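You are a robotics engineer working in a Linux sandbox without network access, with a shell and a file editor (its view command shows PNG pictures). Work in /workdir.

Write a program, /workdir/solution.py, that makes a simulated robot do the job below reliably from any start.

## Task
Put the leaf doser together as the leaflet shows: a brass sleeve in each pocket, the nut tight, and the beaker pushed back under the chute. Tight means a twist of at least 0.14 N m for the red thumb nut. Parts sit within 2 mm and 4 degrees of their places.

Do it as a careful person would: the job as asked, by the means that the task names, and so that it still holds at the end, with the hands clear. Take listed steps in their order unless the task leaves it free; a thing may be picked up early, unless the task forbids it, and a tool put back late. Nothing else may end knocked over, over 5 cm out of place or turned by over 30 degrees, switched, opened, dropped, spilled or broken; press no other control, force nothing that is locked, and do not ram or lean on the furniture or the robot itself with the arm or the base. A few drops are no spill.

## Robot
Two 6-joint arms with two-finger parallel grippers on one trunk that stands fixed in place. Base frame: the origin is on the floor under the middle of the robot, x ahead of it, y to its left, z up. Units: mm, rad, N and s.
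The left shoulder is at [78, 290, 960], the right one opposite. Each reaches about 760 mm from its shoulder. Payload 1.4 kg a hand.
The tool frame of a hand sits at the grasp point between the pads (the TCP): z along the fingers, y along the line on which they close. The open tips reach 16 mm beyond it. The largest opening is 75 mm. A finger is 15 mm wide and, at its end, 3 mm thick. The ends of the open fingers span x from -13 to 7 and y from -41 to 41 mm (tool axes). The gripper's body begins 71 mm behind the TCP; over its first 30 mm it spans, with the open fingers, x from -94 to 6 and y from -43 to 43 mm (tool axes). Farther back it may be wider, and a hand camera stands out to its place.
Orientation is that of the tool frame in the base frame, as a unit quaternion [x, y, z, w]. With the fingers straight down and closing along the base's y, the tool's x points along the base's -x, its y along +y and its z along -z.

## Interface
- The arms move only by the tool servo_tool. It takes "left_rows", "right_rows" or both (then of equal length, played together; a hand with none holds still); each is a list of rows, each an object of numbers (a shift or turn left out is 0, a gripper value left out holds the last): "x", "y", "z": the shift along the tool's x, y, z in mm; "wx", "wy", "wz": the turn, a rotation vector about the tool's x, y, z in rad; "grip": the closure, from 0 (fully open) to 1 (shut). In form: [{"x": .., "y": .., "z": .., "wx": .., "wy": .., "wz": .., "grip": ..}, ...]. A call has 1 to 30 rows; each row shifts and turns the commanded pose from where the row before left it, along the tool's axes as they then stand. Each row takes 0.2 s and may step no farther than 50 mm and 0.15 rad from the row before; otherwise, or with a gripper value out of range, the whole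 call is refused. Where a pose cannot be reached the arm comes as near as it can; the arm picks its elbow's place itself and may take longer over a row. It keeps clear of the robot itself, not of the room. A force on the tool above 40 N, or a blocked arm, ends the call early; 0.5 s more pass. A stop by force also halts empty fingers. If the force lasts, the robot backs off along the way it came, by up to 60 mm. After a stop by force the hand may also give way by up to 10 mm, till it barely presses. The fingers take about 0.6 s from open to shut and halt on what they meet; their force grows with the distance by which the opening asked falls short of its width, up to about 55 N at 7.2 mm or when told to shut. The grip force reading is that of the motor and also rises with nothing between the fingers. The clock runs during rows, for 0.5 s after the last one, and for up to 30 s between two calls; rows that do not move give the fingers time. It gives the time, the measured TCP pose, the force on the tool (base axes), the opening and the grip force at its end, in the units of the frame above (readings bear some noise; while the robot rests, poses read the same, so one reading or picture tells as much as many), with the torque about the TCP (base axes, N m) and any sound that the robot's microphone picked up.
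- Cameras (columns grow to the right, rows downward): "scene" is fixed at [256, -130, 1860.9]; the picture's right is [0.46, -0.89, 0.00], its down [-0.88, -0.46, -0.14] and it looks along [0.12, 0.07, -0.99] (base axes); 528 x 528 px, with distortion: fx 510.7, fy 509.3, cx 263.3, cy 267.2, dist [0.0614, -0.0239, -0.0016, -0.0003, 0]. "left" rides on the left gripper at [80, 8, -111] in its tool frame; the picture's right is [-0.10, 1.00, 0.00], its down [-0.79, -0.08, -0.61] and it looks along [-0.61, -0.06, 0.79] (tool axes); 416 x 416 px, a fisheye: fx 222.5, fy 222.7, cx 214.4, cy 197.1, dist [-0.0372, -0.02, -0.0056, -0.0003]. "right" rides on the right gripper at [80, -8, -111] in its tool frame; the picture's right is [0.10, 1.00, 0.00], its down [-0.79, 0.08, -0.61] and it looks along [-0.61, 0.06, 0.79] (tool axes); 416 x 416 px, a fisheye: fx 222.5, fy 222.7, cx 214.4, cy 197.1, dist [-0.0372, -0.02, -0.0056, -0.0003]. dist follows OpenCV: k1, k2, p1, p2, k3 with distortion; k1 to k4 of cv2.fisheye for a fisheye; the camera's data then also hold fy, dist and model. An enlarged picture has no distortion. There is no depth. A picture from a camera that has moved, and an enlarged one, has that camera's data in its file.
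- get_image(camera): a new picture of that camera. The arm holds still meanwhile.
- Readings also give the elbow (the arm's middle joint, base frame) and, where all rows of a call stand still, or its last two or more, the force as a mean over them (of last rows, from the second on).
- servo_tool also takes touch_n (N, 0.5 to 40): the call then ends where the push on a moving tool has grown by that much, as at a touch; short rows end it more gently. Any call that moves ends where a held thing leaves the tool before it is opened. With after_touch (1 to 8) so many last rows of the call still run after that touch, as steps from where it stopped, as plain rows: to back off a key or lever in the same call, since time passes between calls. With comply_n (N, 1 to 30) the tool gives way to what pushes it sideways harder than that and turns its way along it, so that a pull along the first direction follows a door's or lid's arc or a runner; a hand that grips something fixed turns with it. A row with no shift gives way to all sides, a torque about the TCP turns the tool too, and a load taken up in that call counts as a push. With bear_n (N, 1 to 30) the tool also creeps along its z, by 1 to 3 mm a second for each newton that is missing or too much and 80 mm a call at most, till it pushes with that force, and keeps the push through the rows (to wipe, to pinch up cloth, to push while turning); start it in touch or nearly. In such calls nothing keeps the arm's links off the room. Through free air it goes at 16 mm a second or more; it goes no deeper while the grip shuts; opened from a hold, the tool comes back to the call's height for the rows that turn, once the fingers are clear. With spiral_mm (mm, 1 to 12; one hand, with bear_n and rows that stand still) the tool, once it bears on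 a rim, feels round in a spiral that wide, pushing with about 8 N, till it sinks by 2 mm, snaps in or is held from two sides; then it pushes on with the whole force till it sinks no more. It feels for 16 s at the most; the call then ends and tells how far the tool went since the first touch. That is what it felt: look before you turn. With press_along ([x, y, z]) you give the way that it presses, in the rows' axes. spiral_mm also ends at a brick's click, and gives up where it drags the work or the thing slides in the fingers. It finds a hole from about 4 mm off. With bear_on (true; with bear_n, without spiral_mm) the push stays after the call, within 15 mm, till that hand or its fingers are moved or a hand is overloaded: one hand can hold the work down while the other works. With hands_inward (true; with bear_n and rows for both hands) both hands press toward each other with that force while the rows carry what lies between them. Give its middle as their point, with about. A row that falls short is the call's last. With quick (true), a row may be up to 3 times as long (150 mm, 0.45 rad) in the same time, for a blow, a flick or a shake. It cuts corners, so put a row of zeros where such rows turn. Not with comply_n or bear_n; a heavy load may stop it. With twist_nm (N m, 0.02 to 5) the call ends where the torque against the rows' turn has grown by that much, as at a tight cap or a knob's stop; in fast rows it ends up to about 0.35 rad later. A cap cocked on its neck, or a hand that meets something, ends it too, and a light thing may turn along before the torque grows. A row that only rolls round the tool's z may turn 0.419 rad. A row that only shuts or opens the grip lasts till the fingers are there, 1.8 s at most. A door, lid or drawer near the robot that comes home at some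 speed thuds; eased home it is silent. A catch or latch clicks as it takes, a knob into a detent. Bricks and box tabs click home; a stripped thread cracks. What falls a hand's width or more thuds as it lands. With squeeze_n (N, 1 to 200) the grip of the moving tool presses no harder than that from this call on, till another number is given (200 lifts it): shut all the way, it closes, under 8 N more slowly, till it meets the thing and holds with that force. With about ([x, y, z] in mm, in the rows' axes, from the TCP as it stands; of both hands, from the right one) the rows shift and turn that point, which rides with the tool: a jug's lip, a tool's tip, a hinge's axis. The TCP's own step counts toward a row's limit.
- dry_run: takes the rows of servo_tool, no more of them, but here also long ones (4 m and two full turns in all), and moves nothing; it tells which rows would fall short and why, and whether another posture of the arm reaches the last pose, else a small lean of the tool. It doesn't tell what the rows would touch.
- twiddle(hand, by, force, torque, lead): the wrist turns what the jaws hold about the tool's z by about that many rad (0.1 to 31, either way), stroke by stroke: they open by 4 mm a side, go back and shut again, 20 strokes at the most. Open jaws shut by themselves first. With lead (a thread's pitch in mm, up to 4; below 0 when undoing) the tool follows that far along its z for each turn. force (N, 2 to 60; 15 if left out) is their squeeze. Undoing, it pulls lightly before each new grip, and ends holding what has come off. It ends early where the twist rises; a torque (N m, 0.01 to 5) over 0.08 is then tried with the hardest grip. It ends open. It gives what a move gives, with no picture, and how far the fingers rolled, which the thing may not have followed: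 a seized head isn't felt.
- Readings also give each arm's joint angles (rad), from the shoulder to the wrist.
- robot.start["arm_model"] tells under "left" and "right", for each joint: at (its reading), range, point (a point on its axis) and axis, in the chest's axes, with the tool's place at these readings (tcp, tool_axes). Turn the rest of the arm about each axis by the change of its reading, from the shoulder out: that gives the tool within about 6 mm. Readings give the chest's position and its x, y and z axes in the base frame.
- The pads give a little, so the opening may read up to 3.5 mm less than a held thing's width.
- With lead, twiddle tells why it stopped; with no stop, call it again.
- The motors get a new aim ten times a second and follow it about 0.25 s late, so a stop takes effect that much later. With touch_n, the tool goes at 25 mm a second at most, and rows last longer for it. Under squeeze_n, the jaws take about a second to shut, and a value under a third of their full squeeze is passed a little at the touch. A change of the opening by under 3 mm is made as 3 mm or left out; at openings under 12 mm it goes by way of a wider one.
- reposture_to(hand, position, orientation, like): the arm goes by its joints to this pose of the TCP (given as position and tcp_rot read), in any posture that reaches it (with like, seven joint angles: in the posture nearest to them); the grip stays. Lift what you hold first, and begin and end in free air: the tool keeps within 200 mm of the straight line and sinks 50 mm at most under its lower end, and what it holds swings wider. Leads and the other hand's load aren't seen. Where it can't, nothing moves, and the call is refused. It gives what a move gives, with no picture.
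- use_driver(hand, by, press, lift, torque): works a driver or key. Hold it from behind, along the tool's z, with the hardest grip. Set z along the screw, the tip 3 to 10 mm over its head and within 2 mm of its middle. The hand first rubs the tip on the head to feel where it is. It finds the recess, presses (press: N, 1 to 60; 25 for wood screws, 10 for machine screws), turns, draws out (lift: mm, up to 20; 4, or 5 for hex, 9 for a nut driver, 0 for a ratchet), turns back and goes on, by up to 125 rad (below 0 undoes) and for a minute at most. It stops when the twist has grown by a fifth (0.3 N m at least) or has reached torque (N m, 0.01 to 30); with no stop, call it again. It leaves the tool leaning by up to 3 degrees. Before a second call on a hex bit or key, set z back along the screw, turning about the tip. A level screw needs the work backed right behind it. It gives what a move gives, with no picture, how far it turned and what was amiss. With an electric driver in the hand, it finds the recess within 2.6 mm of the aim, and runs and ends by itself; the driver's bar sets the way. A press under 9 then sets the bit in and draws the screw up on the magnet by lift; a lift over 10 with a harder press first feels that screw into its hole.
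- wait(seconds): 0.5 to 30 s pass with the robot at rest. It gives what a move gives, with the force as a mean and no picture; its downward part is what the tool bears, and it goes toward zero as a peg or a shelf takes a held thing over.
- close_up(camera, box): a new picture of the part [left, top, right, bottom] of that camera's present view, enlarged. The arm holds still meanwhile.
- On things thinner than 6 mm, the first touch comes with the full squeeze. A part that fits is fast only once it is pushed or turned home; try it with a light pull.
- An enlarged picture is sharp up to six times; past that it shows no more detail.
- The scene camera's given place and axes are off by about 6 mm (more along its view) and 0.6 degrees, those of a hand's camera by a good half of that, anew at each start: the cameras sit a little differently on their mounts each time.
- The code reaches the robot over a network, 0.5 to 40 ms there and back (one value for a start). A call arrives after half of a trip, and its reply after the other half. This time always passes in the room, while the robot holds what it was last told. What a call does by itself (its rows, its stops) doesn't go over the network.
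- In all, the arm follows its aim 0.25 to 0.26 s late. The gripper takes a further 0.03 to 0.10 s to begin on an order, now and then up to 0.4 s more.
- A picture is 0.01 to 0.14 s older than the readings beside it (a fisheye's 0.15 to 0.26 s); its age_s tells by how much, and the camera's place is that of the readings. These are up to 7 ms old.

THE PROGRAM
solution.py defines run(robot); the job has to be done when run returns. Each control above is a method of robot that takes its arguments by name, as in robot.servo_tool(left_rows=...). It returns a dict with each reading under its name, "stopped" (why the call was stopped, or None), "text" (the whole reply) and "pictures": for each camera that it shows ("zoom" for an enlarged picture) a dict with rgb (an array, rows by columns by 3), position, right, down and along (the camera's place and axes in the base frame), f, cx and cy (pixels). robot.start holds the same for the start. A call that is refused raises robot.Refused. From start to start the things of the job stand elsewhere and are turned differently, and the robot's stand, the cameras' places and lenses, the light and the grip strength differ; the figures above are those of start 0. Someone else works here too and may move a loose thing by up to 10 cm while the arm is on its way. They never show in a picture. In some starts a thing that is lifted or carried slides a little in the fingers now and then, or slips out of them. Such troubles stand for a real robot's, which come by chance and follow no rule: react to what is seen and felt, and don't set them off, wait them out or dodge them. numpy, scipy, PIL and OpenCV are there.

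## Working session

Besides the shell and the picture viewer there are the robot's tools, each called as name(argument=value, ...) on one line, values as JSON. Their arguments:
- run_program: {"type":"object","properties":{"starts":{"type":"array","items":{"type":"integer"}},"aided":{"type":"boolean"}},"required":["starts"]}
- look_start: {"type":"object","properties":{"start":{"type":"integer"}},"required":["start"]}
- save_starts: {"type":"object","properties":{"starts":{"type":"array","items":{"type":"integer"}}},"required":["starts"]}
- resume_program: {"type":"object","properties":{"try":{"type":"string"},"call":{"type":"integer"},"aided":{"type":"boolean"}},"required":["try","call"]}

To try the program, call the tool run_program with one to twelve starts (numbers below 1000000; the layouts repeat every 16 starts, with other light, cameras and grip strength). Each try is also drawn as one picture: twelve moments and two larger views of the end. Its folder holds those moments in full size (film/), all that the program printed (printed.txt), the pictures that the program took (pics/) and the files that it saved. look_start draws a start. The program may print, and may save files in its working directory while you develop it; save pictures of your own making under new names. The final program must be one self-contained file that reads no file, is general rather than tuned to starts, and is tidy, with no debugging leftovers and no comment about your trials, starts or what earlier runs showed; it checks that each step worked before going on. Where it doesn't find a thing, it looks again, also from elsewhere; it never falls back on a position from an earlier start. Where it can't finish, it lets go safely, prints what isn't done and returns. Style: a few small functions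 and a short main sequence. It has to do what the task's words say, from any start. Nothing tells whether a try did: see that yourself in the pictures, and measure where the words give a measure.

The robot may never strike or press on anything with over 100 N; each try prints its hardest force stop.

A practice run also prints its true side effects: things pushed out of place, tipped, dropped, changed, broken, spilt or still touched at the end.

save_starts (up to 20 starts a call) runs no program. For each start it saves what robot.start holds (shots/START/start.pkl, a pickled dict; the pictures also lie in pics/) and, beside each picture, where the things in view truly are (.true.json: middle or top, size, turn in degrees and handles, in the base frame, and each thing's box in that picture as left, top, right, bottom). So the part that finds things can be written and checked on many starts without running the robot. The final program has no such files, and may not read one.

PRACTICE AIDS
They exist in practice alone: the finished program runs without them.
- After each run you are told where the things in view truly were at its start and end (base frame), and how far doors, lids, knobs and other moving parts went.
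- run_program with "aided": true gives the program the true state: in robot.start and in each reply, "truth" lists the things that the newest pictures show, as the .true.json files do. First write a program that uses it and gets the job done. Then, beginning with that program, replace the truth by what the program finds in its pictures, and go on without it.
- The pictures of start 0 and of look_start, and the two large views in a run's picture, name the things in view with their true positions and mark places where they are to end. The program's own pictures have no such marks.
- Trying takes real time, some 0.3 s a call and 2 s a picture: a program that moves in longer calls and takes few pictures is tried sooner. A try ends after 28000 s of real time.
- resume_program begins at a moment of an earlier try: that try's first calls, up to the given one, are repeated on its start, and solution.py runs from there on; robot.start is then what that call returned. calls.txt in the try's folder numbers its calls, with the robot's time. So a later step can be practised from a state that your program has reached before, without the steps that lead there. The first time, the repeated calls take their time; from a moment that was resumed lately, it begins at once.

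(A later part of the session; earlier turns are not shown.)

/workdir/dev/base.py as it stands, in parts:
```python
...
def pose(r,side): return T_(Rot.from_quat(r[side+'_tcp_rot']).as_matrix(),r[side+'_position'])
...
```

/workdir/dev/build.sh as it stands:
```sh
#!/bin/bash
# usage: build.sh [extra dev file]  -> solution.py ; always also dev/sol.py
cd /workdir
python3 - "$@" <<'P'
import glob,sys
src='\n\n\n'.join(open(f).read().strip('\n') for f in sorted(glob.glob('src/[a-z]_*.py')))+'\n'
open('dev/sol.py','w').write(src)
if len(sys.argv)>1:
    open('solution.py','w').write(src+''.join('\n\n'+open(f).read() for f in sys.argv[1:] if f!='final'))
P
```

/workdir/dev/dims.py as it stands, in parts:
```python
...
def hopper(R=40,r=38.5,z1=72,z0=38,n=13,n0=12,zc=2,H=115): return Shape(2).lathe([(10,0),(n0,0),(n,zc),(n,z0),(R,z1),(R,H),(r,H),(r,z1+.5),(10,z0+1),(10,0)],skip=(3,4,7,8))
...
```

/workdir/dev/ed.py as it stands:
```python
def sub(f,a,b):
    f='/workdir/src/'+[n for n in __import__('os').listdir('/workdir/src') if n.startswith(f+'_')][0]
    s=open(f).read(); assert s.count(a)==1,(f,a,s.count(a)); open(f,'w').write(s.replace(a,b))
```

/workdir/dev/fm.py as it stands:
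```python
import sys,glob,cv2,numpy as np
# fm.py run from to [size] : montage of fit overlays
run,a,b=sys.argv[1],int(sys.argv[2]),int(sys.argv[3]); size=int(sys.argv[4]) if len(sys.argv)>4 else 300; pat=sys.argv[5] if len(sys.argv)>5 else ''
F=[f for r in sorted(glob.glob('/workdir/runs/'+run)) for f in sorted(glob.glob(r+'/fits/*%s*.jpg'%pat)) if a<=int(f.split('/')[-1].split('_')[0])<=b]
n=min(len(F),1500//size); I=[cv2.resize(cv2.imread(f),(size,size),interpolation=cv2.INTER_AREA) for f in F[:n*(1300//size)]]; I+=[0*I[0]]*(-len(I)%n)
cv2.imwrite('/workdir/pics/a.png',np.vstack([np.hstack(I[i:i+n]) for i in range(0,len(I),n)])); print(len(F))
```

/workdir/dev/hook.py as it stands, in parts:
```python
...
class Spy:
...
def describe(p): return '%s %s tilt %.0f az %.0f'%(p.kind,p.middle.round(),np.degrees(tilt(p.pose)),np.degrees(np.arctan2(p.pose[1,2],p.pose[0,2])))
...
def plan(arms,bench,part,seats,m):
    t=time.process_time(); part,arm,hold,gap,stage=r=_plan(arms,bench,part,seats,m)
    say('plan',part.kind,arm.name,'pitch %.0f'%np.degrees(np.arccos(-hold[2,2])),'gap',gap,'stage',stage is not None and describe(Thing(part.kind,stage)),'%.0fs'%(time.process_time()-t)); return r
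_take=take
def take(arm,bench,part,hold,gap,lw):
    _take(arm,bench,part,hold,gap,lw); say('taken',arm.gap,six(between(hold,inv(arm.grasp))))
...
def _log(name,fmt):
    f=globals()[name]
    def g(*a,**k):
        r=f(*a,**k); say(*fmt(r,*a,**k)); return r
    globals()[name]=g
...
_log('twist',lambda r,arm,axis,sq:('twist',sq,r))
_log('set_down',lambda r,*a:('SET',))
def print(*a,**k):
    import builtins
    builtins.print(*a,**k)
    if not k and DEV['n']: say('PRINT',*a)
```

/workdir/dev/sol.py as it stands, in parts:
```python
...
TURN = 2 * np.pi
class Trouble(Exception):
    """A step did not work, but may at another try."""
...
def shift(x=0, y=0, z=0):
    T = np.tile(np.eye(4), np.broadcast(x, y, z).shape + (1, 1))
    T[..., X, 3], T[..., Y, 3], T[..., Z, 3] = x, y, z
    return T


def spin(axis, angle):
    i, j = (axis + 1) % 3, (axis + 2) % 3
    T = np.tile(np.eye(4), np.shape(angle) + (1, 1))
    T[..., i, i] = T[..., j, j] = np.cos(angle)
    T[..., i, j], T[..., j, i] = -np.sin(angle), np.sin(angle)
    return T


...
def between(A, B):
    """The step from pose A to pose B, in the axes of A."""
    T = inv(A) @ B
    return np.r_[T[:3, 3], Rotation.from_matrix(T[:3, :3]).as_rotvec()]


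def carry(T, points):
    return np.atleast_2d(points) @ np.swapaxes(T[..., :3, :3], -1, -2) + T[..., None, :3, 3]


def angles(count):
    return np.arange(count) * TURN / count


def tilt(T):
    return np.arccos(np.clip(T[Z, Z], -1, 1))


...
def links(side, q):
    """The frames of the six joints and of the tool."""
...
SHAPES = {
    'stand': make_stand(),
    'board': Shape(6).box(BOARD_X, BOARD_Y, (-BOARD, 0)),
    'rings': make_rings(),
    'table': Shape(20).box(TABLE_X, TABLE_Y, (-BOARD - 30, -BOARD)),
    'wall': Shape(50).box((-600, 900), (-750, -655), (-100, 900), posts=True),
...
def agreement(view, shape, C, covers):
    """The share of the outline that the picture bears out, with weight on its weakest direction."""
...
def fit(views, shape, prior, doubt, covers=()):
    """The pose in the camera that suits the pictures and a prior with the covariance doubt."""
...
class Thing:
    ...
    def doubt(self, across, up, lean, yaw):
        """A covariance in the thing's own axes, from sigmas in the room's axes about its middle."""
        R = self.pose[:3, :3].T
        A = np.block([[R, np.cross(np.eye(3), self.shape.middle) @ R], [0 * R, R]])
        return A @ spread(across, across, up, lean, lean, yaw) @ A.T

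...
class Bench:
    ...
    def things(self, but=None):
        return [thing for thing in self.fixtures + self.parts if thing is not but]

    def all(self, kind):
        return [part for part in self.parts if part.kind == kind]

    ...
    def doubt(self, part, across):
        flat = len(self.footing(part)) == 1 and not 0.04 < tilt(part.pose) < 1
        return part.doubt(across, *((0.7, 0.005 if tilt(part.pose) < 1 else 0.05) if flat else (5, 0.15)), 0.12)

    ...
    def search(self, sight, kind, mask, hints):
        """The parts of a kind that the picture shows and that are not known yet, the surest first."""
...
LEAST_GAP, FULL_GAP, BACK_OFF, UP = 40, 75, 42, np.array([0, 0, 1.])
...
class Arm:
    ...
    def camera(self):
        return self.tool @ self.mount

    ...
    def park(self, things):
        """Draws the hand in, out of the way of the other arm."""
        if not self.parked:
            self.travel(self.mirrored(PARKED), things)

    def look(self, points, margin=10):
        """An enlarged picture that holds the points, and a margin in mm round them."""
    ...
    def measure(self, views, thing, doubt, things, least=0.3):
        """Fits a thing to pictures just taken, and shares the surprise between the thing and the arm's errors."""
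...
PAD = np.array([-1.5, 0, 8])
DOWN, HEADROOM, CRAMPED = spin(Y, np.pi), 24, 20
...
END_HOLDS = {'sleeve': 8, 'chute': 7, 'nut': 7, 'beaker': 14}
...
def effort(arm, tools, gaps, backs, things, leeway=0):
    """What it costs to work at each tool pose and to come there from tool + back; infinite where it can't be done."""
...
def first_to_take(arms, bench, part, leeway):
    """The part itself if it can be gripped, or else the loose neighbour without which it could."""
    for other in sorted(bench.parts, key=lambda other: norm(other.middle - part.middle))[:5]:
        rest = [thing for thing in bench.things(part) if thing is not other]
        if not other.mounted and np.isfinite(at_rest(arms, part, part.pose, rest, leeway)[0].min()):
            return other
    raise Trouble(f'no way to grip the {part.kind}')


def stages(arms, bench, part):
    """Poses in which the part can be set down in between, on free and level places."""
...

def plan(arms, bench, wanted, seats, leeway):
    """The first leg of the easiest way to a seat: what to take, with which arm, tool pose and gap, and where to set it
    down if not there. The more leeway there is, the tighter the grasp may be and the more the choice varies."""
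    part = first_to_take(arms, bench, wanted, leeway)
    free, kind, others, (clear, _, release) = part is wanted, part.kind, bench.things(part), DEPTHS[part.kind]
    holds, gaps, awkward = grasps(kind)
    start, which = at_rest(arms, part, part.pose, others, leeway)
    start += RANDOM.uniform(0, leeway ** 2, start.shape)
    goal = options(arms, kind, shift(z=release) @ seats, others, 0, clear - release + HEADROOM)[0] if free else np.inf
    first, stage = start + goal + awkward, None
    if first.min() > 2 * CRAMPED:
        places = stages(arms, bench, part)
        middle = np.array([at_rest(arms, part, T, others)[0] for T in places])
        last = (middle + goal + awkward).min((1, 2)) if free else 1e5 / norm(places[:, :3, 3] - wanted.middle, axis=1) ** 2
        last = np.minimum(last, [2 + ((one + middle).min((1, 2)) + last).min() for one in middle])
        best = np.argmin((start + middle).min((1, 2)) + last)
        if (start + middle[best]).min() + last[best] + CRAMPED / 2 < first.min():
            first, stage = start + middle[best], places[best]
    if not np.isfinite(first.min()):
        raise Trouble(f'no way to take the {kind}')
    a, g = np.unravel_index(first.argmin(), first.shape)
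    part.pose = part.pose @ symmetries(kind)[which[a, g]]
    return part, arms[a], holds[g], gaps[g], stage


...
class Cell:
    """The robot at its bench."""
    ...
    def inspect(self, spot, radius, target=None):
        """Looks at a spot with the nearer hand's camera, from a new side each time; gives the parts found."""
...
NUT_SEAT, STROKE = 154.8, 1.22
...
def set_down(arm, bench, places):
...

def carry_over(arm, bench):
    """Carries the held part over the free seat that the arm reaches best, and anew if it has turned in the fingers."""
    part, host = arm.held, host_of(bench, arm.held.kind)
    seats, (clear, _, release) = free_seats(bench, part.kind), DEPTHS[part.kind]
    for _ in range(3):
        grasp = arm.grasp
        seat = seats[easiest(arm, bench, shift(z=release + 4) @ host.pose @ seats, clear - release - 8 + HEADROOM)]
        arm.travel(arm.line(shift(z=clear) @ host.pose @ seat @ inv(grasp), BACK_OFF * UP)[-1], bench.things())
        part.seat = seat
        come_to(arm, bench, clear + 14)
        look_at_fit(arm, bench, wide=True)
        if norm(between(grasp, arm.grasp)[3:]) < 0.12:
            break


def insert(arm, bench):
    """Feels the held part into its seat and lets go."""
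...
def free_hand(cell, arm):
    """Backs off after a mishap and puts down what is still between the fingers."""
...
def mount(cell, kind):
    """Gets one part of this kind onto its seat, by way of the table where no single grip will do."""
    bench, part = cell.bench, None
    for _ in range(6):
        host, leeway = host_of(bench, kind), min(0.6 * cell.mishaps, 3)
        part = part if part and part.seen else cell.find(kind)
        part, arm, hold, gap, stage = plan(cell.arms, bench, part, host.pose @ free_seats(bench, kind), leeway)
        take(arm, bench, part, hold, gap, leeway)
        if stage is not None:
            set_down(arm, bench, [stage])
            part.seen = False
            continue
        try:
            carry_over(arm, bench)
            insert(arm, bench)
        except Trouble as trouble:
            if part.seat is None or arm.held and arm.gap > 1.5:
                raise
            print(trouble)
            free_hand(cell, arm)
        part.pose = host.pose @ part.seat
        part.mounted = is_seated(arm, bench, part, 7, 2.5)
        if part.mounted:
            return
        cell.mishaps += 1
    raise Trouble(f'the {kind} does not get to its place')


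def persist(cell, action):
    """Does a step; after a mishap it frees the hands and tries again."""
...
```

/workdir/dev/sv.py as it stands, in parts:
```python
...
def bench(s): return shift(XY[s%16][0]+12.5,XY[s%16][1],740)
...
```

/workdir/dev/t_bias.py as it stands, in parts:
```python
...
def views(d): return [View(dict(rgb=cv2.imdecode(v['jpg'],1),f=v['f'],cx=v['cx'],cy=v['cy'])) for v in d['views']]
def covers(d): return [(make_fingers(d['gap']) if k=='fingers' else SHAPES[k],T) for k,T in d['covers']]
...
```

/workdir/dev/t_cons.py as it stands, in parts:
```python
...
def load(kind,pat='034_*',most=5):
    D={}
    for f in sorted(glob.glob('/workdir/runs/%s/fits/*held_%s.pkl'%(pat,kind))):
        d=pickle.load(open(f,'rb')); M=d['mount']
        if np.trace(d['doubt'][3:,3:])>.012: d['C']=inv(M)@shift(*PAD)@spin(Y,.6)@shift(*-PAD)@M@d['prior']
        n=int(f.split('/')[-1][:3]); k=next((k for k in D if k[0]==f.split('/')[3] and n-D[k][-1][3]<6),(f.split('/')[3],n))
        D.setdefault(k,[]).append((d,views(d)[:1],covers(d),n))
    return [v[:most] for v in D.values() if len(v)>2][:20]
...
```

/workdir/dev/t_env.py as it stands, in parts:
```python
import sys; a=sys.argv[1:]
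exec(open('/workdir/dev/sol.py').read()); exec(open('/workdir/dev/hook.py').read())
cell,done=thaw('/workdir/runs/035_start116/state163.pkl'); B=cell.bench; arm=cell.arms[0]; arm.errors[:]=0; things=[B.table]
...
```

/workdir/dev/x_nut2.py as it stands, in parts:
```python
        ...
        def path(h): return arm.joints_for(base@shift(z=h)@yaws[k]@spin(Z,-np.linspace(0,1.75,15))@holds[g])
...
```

```bash
cd /workdir; cat > dev/t_stack.py <<'E'
import glob,re,sys,pickle,numpy as np
for d in sorted(sum((glob.glob('/workdir/runs/%s_*'%r) for r in sys.argv[1:]),[])):
    try: L=open(d+'/log.txt').read().split('\n')
    except: continue
    out={};last=None;pitch={}
    for l in L:
        m=re.search(r'LOOK \[(.*)\]',l)
        if m: last=m.group(1)
        m=re.search(r'plan (\w+) (\w+) pitch (\d+)',l)
        if m: pitch[m.group(1)]=m.group(2)[0]+m.group(3)
        m=re.search(r'END (\w+) True',l)
        if m: out[m.group(1)]=' '.join(last.split())
    tr={}
    try:
        for n,name,kw,r in pickle.load(open(d+'/log.pkl','rb')):
            for t in r.get('truth') or []:
                if isinstance(t,dict): tr[t.get('name')]=t.get('middle')
    except Exception as e: pass
    print(d[-12:],*['%s %s [%s]'%(k,pitch.get(k),out.get(k)) for k in('cover','hopper','lid')],*[tr.get(k,'') for k in ('red thumb nut','wheel cover','steel hopper','hopper lid')])
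E
python3 dev/t_stack.py 033 034 035; cat dev/t_bias.py | head -20
```

```text
/033_start72 cover r36 [None] hopper r42 [None] lid r45 [None]    
/033_start81 cover r48 [None] hopper r48 [None] lid r55 [None]    
/033_start90 cover r54 [None] hopper r42 [None] lid None [None]    
033_start900 cover r48 [None] hopper r54 [None] lid r55 [None]    
033_start901 cover r48 [None] hopper r54 [None] lid r60 [None]    
033_start905 cover r42 [None] hopper r48 [None] lid r50 [None]    
/033_start91 cover r42 [None] hopper r54 [None] lid r55 [None]    
033_start919 cover r48 [None] hopper r48 [None] lid r55 [None]    
034_start102 cover r48 [-0.1 0.4 0.9] hopper r54 [0.7 -0.2 8.3] lid r60 [2.3 2. 0.2] None None None None
034_start106 cover r54 [-0.9 0.5 1.7] hopper r58 [None] lid None [None] None None None None
034_start108 cover r48 [-0.4 -0.3 2.5] hopper r54 [0.3 0.1 8.2] lid l55 [1.1 -0.7 0.2] None None None None
034_start109 cover r48 [-0.9 -0.3 3.] hopper r54 [0.1 0.7 8.5] lid r55 [0.8 0.2 0.3] None None None None
034_start110 cover r36 [-0.2 0.5 1.7] hopper r42 [-0.1 -0.4 5.7] lid r50 [0.6 0.6 0.1] None None None None
034_start111 cover r48 [-0.8 -0.3 0.9] hopper r48 [0.2 -0.8 8.3] lid r55 [0.1 0.6 0.4] None None None None
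/034_start98 cover r48 [-0.4 -0.5 0.6] hopper r54 [-0.3 -1. 8.1] lid l50 [0.9 -0.5 0.2] None None None None
/034_start99 cover r54 [-0.2 -0.4 2.1] hopper r54 [0.3 0.3 8.] lid r60 [-0.6 -0.5 0.7] None None None None
035_start113 cover r48 [-0.8 -0.1 1.4] hopper r54 [0.1 1. 7.5] lid r55 [0.4 0.8 0.1]    
035_start115 cover r48 [-0.4 -0.4 1.3] hopper r60 [0.3 0.2 7.9] lid r60 [0.2 0.5 0.2]    
035_start116 cover None [None] hopper None [None] lid None [None]    
035_start117 cover r48 [-0.4 0.1 1.4] hopper r54 [0.6 0.3 9.6] lid r60 [-0.9 0.3 0.]    
035_start119 cover r48 [-0.5 -0.4 3.1] hopper r54 [0.7 0.9 8.1] lid r55 [0.4 0.8 0.2]    
035_start121 cover r42 [-0.4 -0.4 2.] hopper r48 [1.4 0.3 10.2] lid r50 [0.5 -0. 0.3]    
035_start122 cover r54 [-1.5 0.3 1.5] hopper r66 [0.5 -0.2 5.8] lid r65 [0.2 0.5 0.9]    
035_start123 cover r42 [-0.8 1.4 0.4] hopper r60 [-0.3 0.3 4.4] lid l55 [0.5 0.5 0.4]    
import sys,glob,pickle,re
exec(open('/workdir/dev/sol.py').read()); np.set_printoptions(precision=2,suppress=True,linewidth=200); cv2.setNumThreads(1)
def views(d): return [View(dict(rgb=cv2.imdecode(v['jpg'],1),f=v['f'],cx=v['cx'],cy=v['cy'])) for v in d['views']]
def covers(d): return [(make_fingers(d['gap']) if k=='fingers' else SHAPES[k],T) for k,T in d['covers']]
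def ends(kind,pat='03[13]_*'):
    for run in sorted(glob.glob('/workdir/runs/'+pat)):
        for l in open(run+'/log.txt'):
            m=re.match(r' *(\d+) END',l)
            if m:
                F=sorted(glob.glob(run+'/fits/%03d_*.pkl'%int(m[1])))
                if len(F)==2 and F[1].endswith(kind+'.pkl'): yield run[14:],[pickle.load(open(f,'rb')) for f in F]
if __name__=='__main__':
  for kind,seat in (('chute',(-40,0,73)),('wheel',(0,0,112)),('cover',(0,0,142.4)),('hopper',(40,0,12)),('lid',(0,0,107.9))):
    R=[]
    for run,(h,p) in ends(kind):
        sh=SHAPES[kind]; T=inv(h['C'])@p['C']; off=carry(T,sh.middle)[0]-seat-sh.middle; ray=carry(T,sh.middle)[0]-inv(h['C'])[:3,3]; d=norm(ray); u=ray[:2]/norm(ray[:2])
        R.append([off[:2]@u,np.cross([*u,0],off)[2],off[2],off@ray/d,d,np.degrees(np.arcsin(-ray[2]/d)),np.degrees(T[:2,2]@u),np.degrees(np.arctan2(u[1],u[0]))])
    print(kind,len(R),'away,left,up,along,dist,elev,lean,az',np.median(R,0),'sd',np.std(R,0)[:4])
```

```bash
cd /workdir; export OMP_NUM_THREADS=1; dev/build.sh; cat > dev/t_stack2.py <<'E'
__name__='x'; exec(open('/workdir/dev/t_bias.py').read())
for kind,seat in (('hopper',(40,0,12)),('lid',(0,0,107.9))):
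  R=[]
  for d in sorted(glob.glob('/workdir/runs/03[45]_*')):
    last=None;n=None
    for l in open(d+'/log.txt'):
        if 'LOOK' in l: last=int(l.split()[0])
        if 'END %s True'%kind in l: n=last; e=int(l.split()[0])
    if n is None: continue
    p,h=[pickle.load(open(f,'rb')) for f in sorted(glob.glob(d+'/fits/%03d_*.pkl'%n))[-2:]]
    log=pickle.load(open(d+'/log.pkl','rb')); side=p['side']; name='left' if side>0 else 'right'
    def cam(k):
        r=log[k-1][3]; q=np.array(r[name+'_joint angles'])[[0,1,3,4,5,6]]-(0,0,0,0,TURN/4,0); return links(side,q*(-side,1,1,1,side,-side))[-1]@p['mount']
    S=cam(n)@h['C']@shift(*seat); a=(cam(n)@p['C']-S)[:3,3]
    k=n+1 if 'grip' not in log[n][2][name+'_rows'][0] else n
    b=(cam(k)@p['C']-S)[:3,3]; lean=np.degrees((cam(k)@p['C']-S)[:2,2])
    h2,p2=[pickle.load(open(f,'rb')) for f in sorted(glob.glob(d+'/fits/%03d_*.pkl'%e))[-2:]]
    c=(cam(e)@p2['C']@shift(*SHAPES[kind].middle)-cam(e)@h2['C']@shift(*seat+SHAPES[kind].middle))[:3,3]
    print(d[-12:],kind,'look',a,'end',b,'lean',lean,'after',c); R.append(np.r_[a,b,c])
  print(np.mean(R,0),np.std(R,0))
E
python3 dev/t_stack2.py
```

```text
Traceback (most recent call last):
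  File "/workdir/dev/t_stack2.py", line 14, in <module>
    S=cam(n)@h['C']@shift(*seat); a=(cam(n)@p['C']-S)[:3,3]
      ~~~^^^
  File "/workdir/dev/t_stack2.py", line 13, in cam
    r=log[k-1][3]; q=np.array(r[name+'_joint angles'])[[0,1,3,4,5,6]]-(0,0,0,0,TURN/4,0); return links(side,q*(-side,1,1,1,side,-side))[-1]@p['mount']
                              ~^^^^^^^^^^^^^^^^^^^^^^
KeyError: 'right_joint angles'
```

```bash
cd /workdir; export OMP_NUM_THREADS=1; sed -i "s/        r=log\[k-1\]\[3\]; q=/        r=next(x[3] for x in log[:k][::-1] if name+'_joint angles' in x[3]); q=/" dev/t_stack2.py; python3 dev/t_stack2.py
```

```text
034_start102 hopper look [ 0.82 -0.15  8.27] end [ 0.34  0.14 -1.23] lean [ 0.09 -0.02] after [ 0.81  0.27 -0.96]
034_start108 hopper look [0.53 0.29 8.21] end [0.24 0.1  0.52] lean [ 0.22 -0.09] after [ 1.52  0.53 -1.72]
034_start109 hopper look [1.12 1.8  8.31] end [1.   2.02 3.11] lean [-0.57 -0.5 ] after [ 1.06  1.07 -0.64]
034_start110 hopper look [ 0.34 -0.3   5.69] end [ 0.9  -0.02 -1.16] lean [-0.38 -0.29] after [ 1.52  0.76 -1.72]
034_start111 hopper look [ 0.32 -1.01  8.28] end [ 0.14 -1.09 -0.42] lean [ 0.27 -0.15] after [ 1.26 -0.3  -1.31]
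/034_start98 hopper look [-0.12 -0.42  8.07] end [ 0.11 -0.22  0.71] lean [-0.18 -0.38] after [ 0.63  0.8  -0.58]
/034_start99 hopper look [0.37 0.23 7.97] end [1.04 0.59 3.28] lean [-0.39 -0.18] after [ 1.23  0.87 -0.94]
035_start113 hopper look [-0.02  1.07  7.53] end [-0.04  1.05 -1.3 ] lean [ 0.07 -0.23] after [ 0.1   0.96 -0.4 ]
035_start115 hopper look [0.77 0.13 7.92] end [ 3.31 -0.01  0.68] lean [-1.09 -0.36] after [0.52 0.09 0.58]
035_start117 hopper look [1.44 0.98 9.56] end [1.58 1.04 2.85] lean [-0.66 -0.26] after [ 1.01  0.31 -0.95]
035_start119 hopper look [1.24 1.41 8.14] end [1.54 2.22 0.45] lean [-0.67 -0.6 ] after [ 1.54  1.36 -1.05]
035_start121 hopper look [ 1.51  0.04 10.27] end [2.38 0.44 3.32] lean [-0.67 -0.4 ] after [ 1.27  0.79 -1.41]
035_start122 hopper look [ 1.04 -0.19  5.71] end [ 2.08 -0.26  0.35] lean [-0.63 -0.25] after [ 1.02  0.28 -0.61]
035_start123 hopper look [-0.19  0.28  4.36] end [-0.19  0.28  4.36] lean [-0.35  0.06] after [ 0.42  0.71 -0.96]
[ 0.66  0.3   7.73  1.03  0.45  1.11  0.99  0.61 -0.9 ] [0.55 0.74 1.49 1.   0.86 1.85 0.43 0.42 0.57]
034_start102 lid look [2.27 2.14 0.09] end [2.27 2.14 0.09] lean [ 0.04 -0.44] after [ 1.    0.3  -0.78]
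034_start108 lid look [ 1.18 -0.7   0.25] end [ 1.18 -0.7   0.25] lean [-0.31  0.12] after [ 0.98 -1.12 -0.62]
034_start109 lid look [0.9  0.21 0.21] end [0.9  0.21 0.21] lean [-0.4  -0.03] after [ 0.61  0.01 -0.22]
034_start110 lid look [0.66 0.62 0.07] end [0.66 0.62 0.07] lean [-0.09 -0.18] after [ 0.65  0.25 -0.06]
034_start111 lid look [0.17 0.64 0.39] end [0.17 0.64 0.39] lean [-0.08 -0.42] after [0.17 0.38 0.43]
/034_start98 lid look [ 1.02 -0.51  0.17] end [ 1.02 -0.51  0.17] lean [-0.3   0.04] after [ 0.65 -0.33 -0.53]
/034_start99 lid look [-0.4  -0.34  0.71] end [-0.4  -0.34  0.71] lean [-0.96 -0.66] after [0.09 0.05 0.03]
035_start113 lid look [0.45 0.89 0.14] end [0.45 0.89 0.14] lean [-0.19 -0.16] after [ 0.17  0.29 -0.18]
035_start115 lid look [0.19 0.46 0.21] end [0.19 0.46 0.21] lean [-0.1  -0.06] after [ 0.67  0.29 -0.03]
035_start117 lid look [-1.22  0.31  0.02] end [-1.22  0.31  0.02] lean [1.14 0.1 ] after [ 0.21  0.27 -1.05]
035_start119 lid look [0.44 0.84 0.18] end [0.44 0.84 0.18] lean [-0.19 -0.3 ] after [ 0.67  0.84 -1.25]
035_start121 lid look [ 0.57 -0.01  0.32] end [ 0.57 -0.01  0.32] lean [-0.31 -0.1 ] after [ 0.94  0.   -0.03]
035_start122 lid look [  -2.52    5.33 -120.97] end [  -2.52    5.33 -120.97] lean [-0.45 -0.52] after [ 0.1   0.12 -0.2 ]
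035_start123 lid look [0.65 0.49 0.42] end [0.65 0.49 0.42] lean [-0.38 -0.04] after [ 0.45 -0.08  0.3 ]
[ 0.31  0.74 -8.41  0.31  0.74 -8.41  0.52  0.09 -0.3 ] [ 1.09  1.44 31.22  1.09  1.44 31.22  0.32  0.42  0.47]
```

```bash
cd /workdir; export OMP_NUM_THREADS=1; python3 - <<'E'
import pickle
log=pickle.load(open('runs/034_start102/log.pkl','rb'))
t=[r['truth'] for n,name,kw,r in log if r.get('truth')]
print(len(t), t[-1][:2])
E
grep -B3 -A1 'NUT' runs/035_start115/log.txt | tail -12 | cut -c1-170; grep -B2 'END cover' runs/035_*/log.txt | cut -c10-170 | grep fit | head -8
```

```text
483 [{'name': 'copper chute', 'centre': [478.0, 40.0, 832.0], 'size': [36.0, 36.0, 39.0], 'yaw': -61.0, 'tilt': 0, 'foot_top_z': [813.0, 852.0]}, {'name': 'dosing wheel', 'centre': [517.0, 40.0, 873.0], 'size': [119.0, 119.0, 42.0], 'yaw': -162.0, 'tilt': 0, 'foot_top_z': [852.0, 894.0]}]
411   fit r cover 0.50 [-0.  -0.4 -0.5 -0.1  0.  -0.1] sd [2.1 1.9 2.7 0.4 0.5 0.9] -> [0.5 0.5 0.3 0.2 0.2 0.7]
411   fit r nut 0.44 [ 0.4  0.1 -0.1  0.1 -0.  -0. ] sd [0.6 0.6 2.  0.6 0.6 0.9] -> [0.4 0.5 0.3 0.6 0.6 0.9]
411 NUT -0.02
414 twist 30 0.44
416   fit r cover 0.49 [-0.5 -0.2  0.  -0.   0.   0. ] sd [2.1 1.9 2.7 0.4 0.6 0.9] -> [0.4 0.5 0.3 0.2 0.2 0.7]
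416   fit r nut 0.44 [ 0.4  0.   0.1  0.1 -0.  -0. ] sd [0.6 0.6 2.  0.6 0.6 0.9] -> [0.4 0.5 0.3 0.6 0.6 0.9]
416 NUT -0.02
419 twist 40 0.6
421   fit r cover 0.39 [-0.3 -0.4 -0.1 -0.   0.1  0. ] sd [2.1 1.9 2.7 0.4 0.5 0.9] -> [0.4 0.7 0.3 0.2 0.2 0.8]
421   fit r nut 0.46 [-0.   0.7 -0.   0.  -0.1  0.1] sd [0.6 0.8 2.  0.6 0.6 0.9] -> [0.4 0.6 0.3 0.6 0.6 0.9]
421 NUT -0.14
422 ===== put the hopper in place 11 181
start113/log.txt-213   fit r stand 0.61 [ 0.3  0.5  0.7  0.1 -0.1 -0. ] sd [1.6 1.4 1.3 0.2 0.3 0.2] -> [0.3 0.4 0.6 0.1 0.1 0.2]
start113/log.txt-213   fit r cover 0.64 [-1.  -0.3  1.1  0.  -0.1 -0.4] sd [2.1 2.1 5.  1.7 1.7 1.7] -> [0.2 0.4 0.4 0.4 0.4 0.9]
start115/log.txt-249   fit r stand 0.63 [ 0.7  0.   0.1  0.  -0.1 -0. ] sd [1.8 1.2 1.4 0.2 0.3 0.2] -> [0.3 0.4 0.6 0.1 0.1 0.2]
start115/log.txt-249   fit r cover 0.54 [-0.2  0.1  0.7 -0.  -0.1 -0.9] sd [2.1 2.1 5.1 1.7 1.7 1.7] -> [0.2 0.4 0.4 0.4 0.4 0.9]
start117/log.txt-229   fit r stand 0.55 [ 0.5  0.1  0.7  0.1 -0.1 -0. ] sd [1.7 1.1 1.3 0.2 0.3 0.2] -> [0.3 0.4 0.6 0.1 0.1 0.2]
start117/log.txt-229   fit r cover 0.48 [-0.6  0.2  0.6 -0.  -0.  -0.7] sd [2.1 2.1 5.1 1.7 1.7 1.7] -> [0.3 0.5 0.4 0.4 0.4 1. ]
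start119/log.txt-225   fit r stand 0.53 [-0.1 -0.3 -0.  -0.   0.  -0. ] sd [2.  1.2 1.4 0.2 0.3 0.2] -> [0.3 0.4 0.6 0.1 0.1 0.2]
start119/log.txt-225   fit r cover 0.53 [ 0.6 -0.1  0.7 -0.3 -0.1  0.2] sd [2.1 2.1 5.1 1.7 1.7 1.7] -> [0.2 0.5 0.4 0.4 0.4 1. ]
```

```bash
cd /workdir; export OMP_NUM_THREADS=1; python3 dev/fm.py 035_start115 415 465 400 2>&1 | tail -2
```

```text
28
```

View /workdir/pics/a.png

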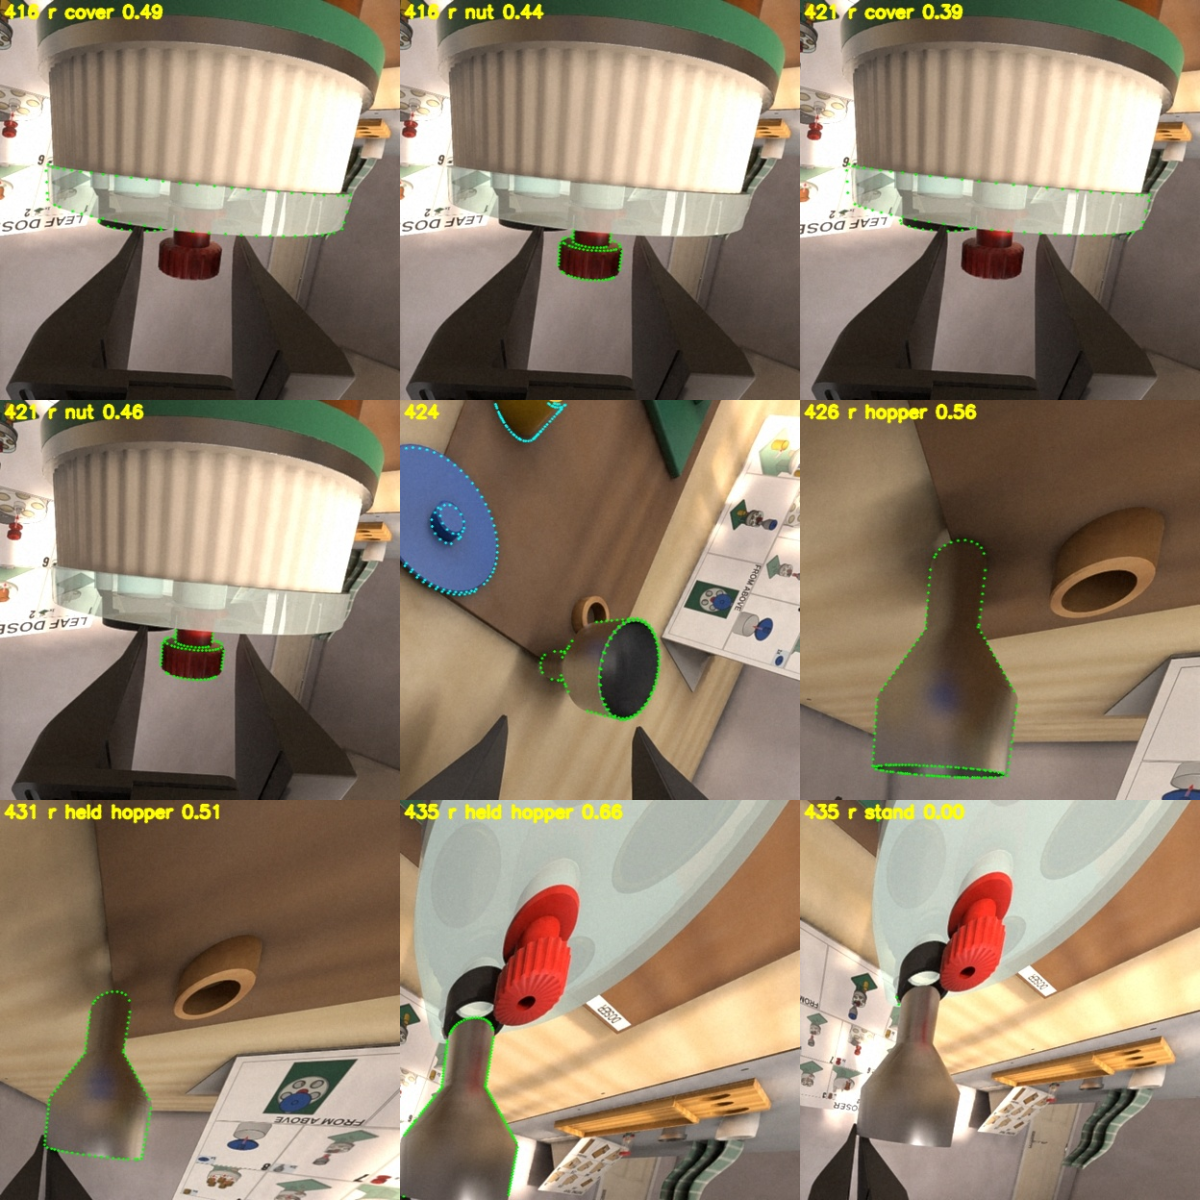

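```bash
cd /workdir; export OMP_NUM_THREADS=1; cat > dev/t_stack3.py <<'E'
__name__='x'; exec(open('/workdir/dev/t_bias.py').read())
def flat(off,ray): return (off-ray*off[2]/ray[2])[:2]
for d in sorted(glob.glob('/workdir/runs/03[45]_*')):
    n0=n1=None
    for l in open(d+'/log.txt'):
        if 'plan hopper' in l: n0=int(l.split()[0])
        if 'END hopper True' in l: n1=int(l.split()[0])
    if n1 is None: continue
    out=[]
    for f in sorted(glob.glob(d+'/fits/*_cover.pkl')):
        n=int(f.split('/')[-1][:3])
        if not n0<n<=n1: continue
        h=pickle.load(open(f,'rb')); V=views(h); nut=Thing('nut',shift(z=12.4)); cov=[c for c in covers(h) if c[0] is not SHAPES['nut']]
        C=fit(V,nut.shape,h['C']@nut.pose,nut.doubt(1.5,1,.003,.01),cov)[0]; m=carry(inv(h['C'])@C,nut.shape.middle)[0]; eye=inv(h['C'])[:3,3]
        out.append('%s z%.1f a%.2f'%(-flat(m-nut.middle,m-eye).round(1),(m-nut.middle)[2],agreement(V[0],nut.shape,C,cov)))
    tr={t['name']:(t['centre'][:2],t['yaw']) for n,name,kw,r in pickle.load(open(d+'/log.pkl','rb')) for t in r.get('truth') or []}
    p=pickle.load(open(sorted(glob.glob(d+'/fits/%03d_*hopper.pkl'%n1))[-1],'rb')); m=carry(inv(h['C'])@p['C'],SHAPES['hopper'].middle)[0]
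    print(d[-12:],*out,'| hop',flat(m-SHAPES['hopper'].middle-(40,0,12),m-eye).round(1))
    if tr: print('      ',*[(k,tr[k]) for k in ('red thumb nut','wheel cover','steel hopper','hopper lid')])
E
python3 dev/t_stack3.py
```

```text
034_start102 [0.1 0.7] z-1.0 a0.46 [-0.   0.6] z-0.6 a0.43 [0.3 0.8] z-0.8 a0.44 [-0.3  0.6] z-0.5 a0.44 | hop [-0.6 -0.7]
       ('red thumb nut', ([517.0, 40.0], 2.0)) ('wheel cover', ([530.0, 40.0], -91.0)) ('steel hopper', ([557.0, 40.0], 161.0)) ('hopper lid', ([558.0, 40.0], 142.0))
034_start108 [ 0.1 -1.1] z-1.2 a0.48 [ 0.  -1.4] z-0.2 a0.38 [-0.  -1.4] z-0.5 a0.42 [-0.1 -0.3] z0.1 a0.44 | hop [-0.6 -1.2]
       ('red thumb nut', ([518.0, 40.0], -25.0)) ('wheel cover', ([530.0, 38.0], -90.0)) ('steel hopper', ([558.0, 38.0], -35.0)) ('hopper lid', ([559.0, 38.0], 55.0))
034_start109 [-0.3  0.8] z-0.7 a0.46 [-0.1  0.9] z-0.6 a0.47 [-0.2  0.8] z-0.6 a0.46 [-0.3  1.1] z-0.5 a0.43 | hop [0.2 0.5]
       ('red thumb nut', ([517.0, -10.0], 86.0)) ('wheel cover', ([530.0, -9.0], -90.0)) ('steel hopper', ([558.0, -9.0], 44.0)) ('hopper lid', ([558.0, -9.0], -80.0))
034_start110 [-0.2  0.7] z-1.2 a0.44 [-0.3  0.6] z-0.7 a0.43 [-0.4  0.6] z-0.9 a0.44 [-0.1  1. ] z-0.4 a0.44 | hop [-0.8 -0.3]
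       ('red thumb nut', ([467.0, -60.0], -129.0)) ('wheel cover', ([480.0, -59.0], -91.0)) ('steel hopper', ([507.0, -60.0], 52.0)) ('hopper lid', ([508.0, -59.0], -14.0))
034_start111 [-0.6  0.5] z-0.6 a0.48 [-0.5  0.6] z-0.4 a0.47 [-0.5  0.5] z-0.4 a0.45 [-0.4  0.8] z-0.3 a0.48 | hop [-0.5 -1.1]
       ('red thumb nut', ([517.0, -60.0], -139.0)) ('wheel cover', ([530.0, -59.0], -91.0)) ('steel hopper', ([557.0, -60.0], -151.0)) ('hopper lid', ([557.0, -60.0], -36.0))
/034_start98 [-0.3 -0.1] z-0.7 a0.51 [-0.4 -0. ] z-0.5 a0.47 [-0.2 -0.2] z-0.4 a0.47 [-0.2 -0.1] z-0.2 a0.49 | hop [-0. -0.]
       ('red thumb nut', ([467.0, 90.0], -34.0)) ('wheel cover', ([480.0, 90.0], -91.0)) ('steel hopper', ([508.0, 89.0], 111.0)) ('hopper lid', ([508.0, 89.0], -111.0))
/034_start99 [-0.   1.2] z-0.7 a0.50 [0.2 1.2] z-0.7 a0.46 [-0.1  1.2] z-0.5 a0.49 [-0.6  0.8] z-0.5 a0.47 [-0.7  0.9] z-0.3 a0.47 | hop [-0.5  0.1]
       ('red thumb nut', ([568.0, -9.0], -14.0)) ('wheel cover', ([580.0, -9.0], -91.0)) ('steel hopper', ([608.0, -9.0], 100.0)) ('hopper lid', ([607.0, -10.0], 96.0))
035_start113 [0.4 0.6] z-0.5 a0.56 [0.2 0.7] z-0.4 a0.53 [0.2 1. ] z-0.6 a0.52 [-0.1  0.9] z-0.4 a0.50 | hop [-0.5  0.4]
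035_start115 [-0.1  0.6] z-0.7 a0.55 [-0.2  0.6] z-0.6 a0.55 [0.1 0.8] z-0.6 a0.52 [-0.3  0.9] z-0.5 a0.49 | hop [1.8 1. ]
035_start117 [-0.6  0.7] z-1.0 a0.42 [-0.6  0.8] z-0.8 a0.43 [-0.6  1. ] z-0.8 a0.40 [0.6 1.9] z-0.4 a0.37 | hop [-0.8 -0.5]
035_start119 [0.2 0.9] z-1.3 a0.43 [0.1 1. ] z-1.0 a0.43 [-0.1  1.3] z-1.0 a0.42 [-0.6  1.3] z-0.6 a0.42 | hop [-0.4  0.5]
035_start121 [0.1 0.8] z-0.9 a0.45 [0.2 0.9] z-0.7 a0.45 [0.1 0.9] z-0.6 a0.45 [0.1 1.1] z-0.5 a0.46 | hop [-1.  -0.2]
035_start122 [0.4 0.1] z-1.1 a0.54 [0.3 0. ] z-0.8 a0.51 [0.4 0.2] z-0.8 a0.52 [-0.2  0.3] z-0.5 a0.48 | hop [-0.6 -0.3]
035_start123 [0.5 1.2] z-1.5 a0.49 [0.3 1.1] z-1.0 a0.49 [0.4 1.1] z-1.1 a0.48 [-0.   1.1] z-0.7 a0.43 | hop [-1.4 -0.5]
```

```bash
cd /workdir; cat dev/ed.py; cat dev/t_env.py; python3 - <<'E'
import sys; sys.path.insert(0,'dev')
from ed import sub
sub('f','''    """The part itself if it can be gripped, or else the loose neighbour without which it could."""''','''    """The part itself if it can be gripped, or else the loose neighbour without which it could, if there is one."""''')
sub('f','''            return other
    raise Trouble(f'no way to grip the {part.kind}')
''','''            return other
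''')
sub('f','''def plan(arms, bench, wanted, seats, leeway):
    """The first leg of the easiest way to a seat: what to take, with which arm, tool pose and gap, and where to set it
    down if not there. The more leeway there is, the tighter the grasp may be and the more the choice varies."""
    part = first_to_take(arms, bench, wanted, leeway)
''','''def pinch(arms, bench, part, leeway):
    """The plan for a small part that no proper grasp reaches: to grip it askew and set it down in a better place."""
    tools = np.array([shift(*part.middle + up * UP) @ spin(Z, yaw) @ spin(Y, -pitch) @ DOWN @ shift(*-PAD)
                      for up, yaw, pitch in product((0, 3, 6), angles(72), np.radians(range(0, 61, 4)))])
    gap = 2 * part.shape.radius + 14
    costs = np.array([effort(arm, tools, gap, BACK_OFF * UP, bench.things(), leeway) for arm in arms])
    if part.kind not in END_HOLDS or not np.isfinite(costs.min()):
        raise Trouble(f'no way to grip the {part.kind}')
    a, k = np.unravel_index(costs.argmin(), costs.shape)
    return part, arms[a], inv(part.pose) @ tools[k], gap, [T for T in stages(arms, bench, part) if tilt(T) > 1]


def plan(arms, bench, wanted, seats, leeway):
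    """The first leg of the easiest way to a seat: what to take, with which arm, tool pose and gap, and where to set it
    down if not there. The more leeway there is, the tighter the grasp may be and the more the choice varies."""
    part = first_to_take(arms, bench, wanted, leeway)
    if part is None:
        return pinch(arms, bench, wanted, leeway)
''')
sub('f',"first, stage = start + goal + awkward, None","first, stops = start + goal + awkward, []")
sub('f',"first, stage = start + middle[best], places[best]","first, stops = start + middle[best], [places[best]]")
sub('f',"return part, arms[a], holds[g], gaps[g], stage","return part, arms[a], holds[g], gaps[g], stops")
sub('i',"part, arm, hold, gap, stage = plan(","part, arm, hold, gap, stops = plan(")
sub('i','''        if stage is not None:
            set_down(arm, bench, [stage])''','''        if stops:
            set_down(arm, bench, stops)''')
sub('h','''def carry_over(arm, bench):''','''def spindle_offset(arm, bench):
    """How far the spindle, told by the nut, is from the middle of the cover, which has play round it."""
    nut = Thing('nut', bench.pose @ shift(z=NUT_SEAT))
    middle = nut.middle
    arm.measure([arm.look(nut.points)], nut, nut.doubt(1.5, 1, .003, .01), bench.things())
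    off, ray = nut.middle - middle, nut.middle - arm.camera[:3, 3]
    return bench.pose[:3, :3].T @ (off - ray * off[Z] / ray[Z]).clip(-1.2, 1.2)


def carry_over(arm, bench):''')
sub('h','''        if norm(between(grasp, arm.grasp)[3:]) < 0.12:
            break
''','''        if norm(between(grasp, arm.grasp)[3:]) < 0.12:
            break
    if host.kind == 'cover':
        part.seat = shift(*spindle_offset(arm, bench)) @ seat
''')
s=open('dev/hook.py').read()
s=s.replace("stage is not None and describe(Thing(part.kind,stage))","len(stage),stage and describe(Thing(part.kind,stage[0]))")
s=s.replace("_log('set_down'","_log('spindle_offset',lambda r,*a:('SPINDLE',r))\n_log('set_down'")
open('dev/hook.py','w').write(s)
E
dev/build.sh; export OMP_NUM_THREADS=1; python3 -c "exec(open('dev/sol.py').read()); print({k:round(s.radius,1) for k,s in SHAPES.items()})"
```

```text
def sub(f,a,b):
    f='/workdir/src/'+[n for n in __import__('os').listdir('/workdir/src') if n.startswith(f+'_')][0]
    s=open(f).read(); assert s.count(a)==1,(f,a,s.count(a)); open(f,'w').write(s.replace(a,b))
import sys; a=sys.argv[1:]
exec(open('/workdir/dev/sol.py').read()); exec(open('/workdir/dev/hook.py').read())
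cell,done=thaw('/workdir/runs/035_start116/state163.pkl'); B=cell.bench; arm=cell.arms[0]; arm.errors[:]=0; things=[B.table]
for kind in a or COUNTS:
    R=[shift(-SHAPES[kind].middle[X])]
    if kind=='cover': R=[spin(Z,t)@R[0] for t in angles(4)]
    if kind in FLANKS: R+=[spin(Z,t)@lying(kind) for t in angles(16)[:5 if kind=='sleeve' else 9]]
    out=[]
    for T in R:
        lo,hi=520,800
        while hi-lo>3:
            d=(lo+hi)/2; P=shift(60+d,300,730)@T
            if np.isfinite(at_rest([arm],Thing(kind,P),P,things,1.8)[0].min()): lo=d
            else: hi=d
        out.append(int(lo))
    print(kind,out,flush=True)
{'stand': np.float64(148.1), 'board': np.float64(378.6), 'rings': np.float64(242.9), 'table': np.float64(756.1), 'wall': np.float64(889.7), 'leaflet': np.float64(254.2), 'chute': np.float64(26.5), 'wheel': np.float64(63.3), 'sleeve': np.float64(20.5), 'cover': np.float64(76.0), 'nut': np.float64(21.9), 'hopper': np.float64(70.0), 'lid': np.float64(41.6), 'beaker': np.float64(30.1), 'stand and board': np.float64(387.7)}
```

```bash
cd /workdir; cat > dev/x_pinch.py <<'E'
def run(robot):
    robot=Spy(robot)
    try:
        cell=Cell(robot); persist(cell,cell.get_ready); B=cell.bench
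        for kind,spot in [(p.kind,p.middle) for p in B.parts if p.kind in END_HOLDS and 1<tilt(p.pose)<2.2][:4]:
            part=min(B.all(kind),key=lambda p:norm(p.middle-spot)); found=[p for p in cell.inspect(part.middle,125,part) if p.kind==kind]
            if not found: continue
            try:
                part,arm,hold,gap,stops=pinch(cell.arms,B,found[0],0)
                skew=np.degrees(np.arcsin(abs(hold[2,1]))); print(robot.n,'PINCH',describe(part),'pitch %.0f'%np.degrees(np.arccos(-(part.pose@hold)[2,2])),'skew %.0f'%skew)
                try: take(arm,B,part,hold,gap,0)
                finally: print('  gap',arm.gap,'skew now %.0f'%np.degrees(np.arcsin(abs(arm.grasp[1,2]))) if arm.held else None)
                set_down(arm,B,stops)
            except Trouble as t:
                print('  ',t); free_hand(cell,arm)
            print('  set',describe(part),'->',[describe(p) for p in cell.inspect(part.middle,125,part)])
        for arm in cell.arms: arm.park(B.things())
    finally:
        pickle.dump(robot.log,open('log.pkl','wb'))
E
dev/build.sh dev/hook.py dev/x_pinch.py
```

```text
(no output)
```

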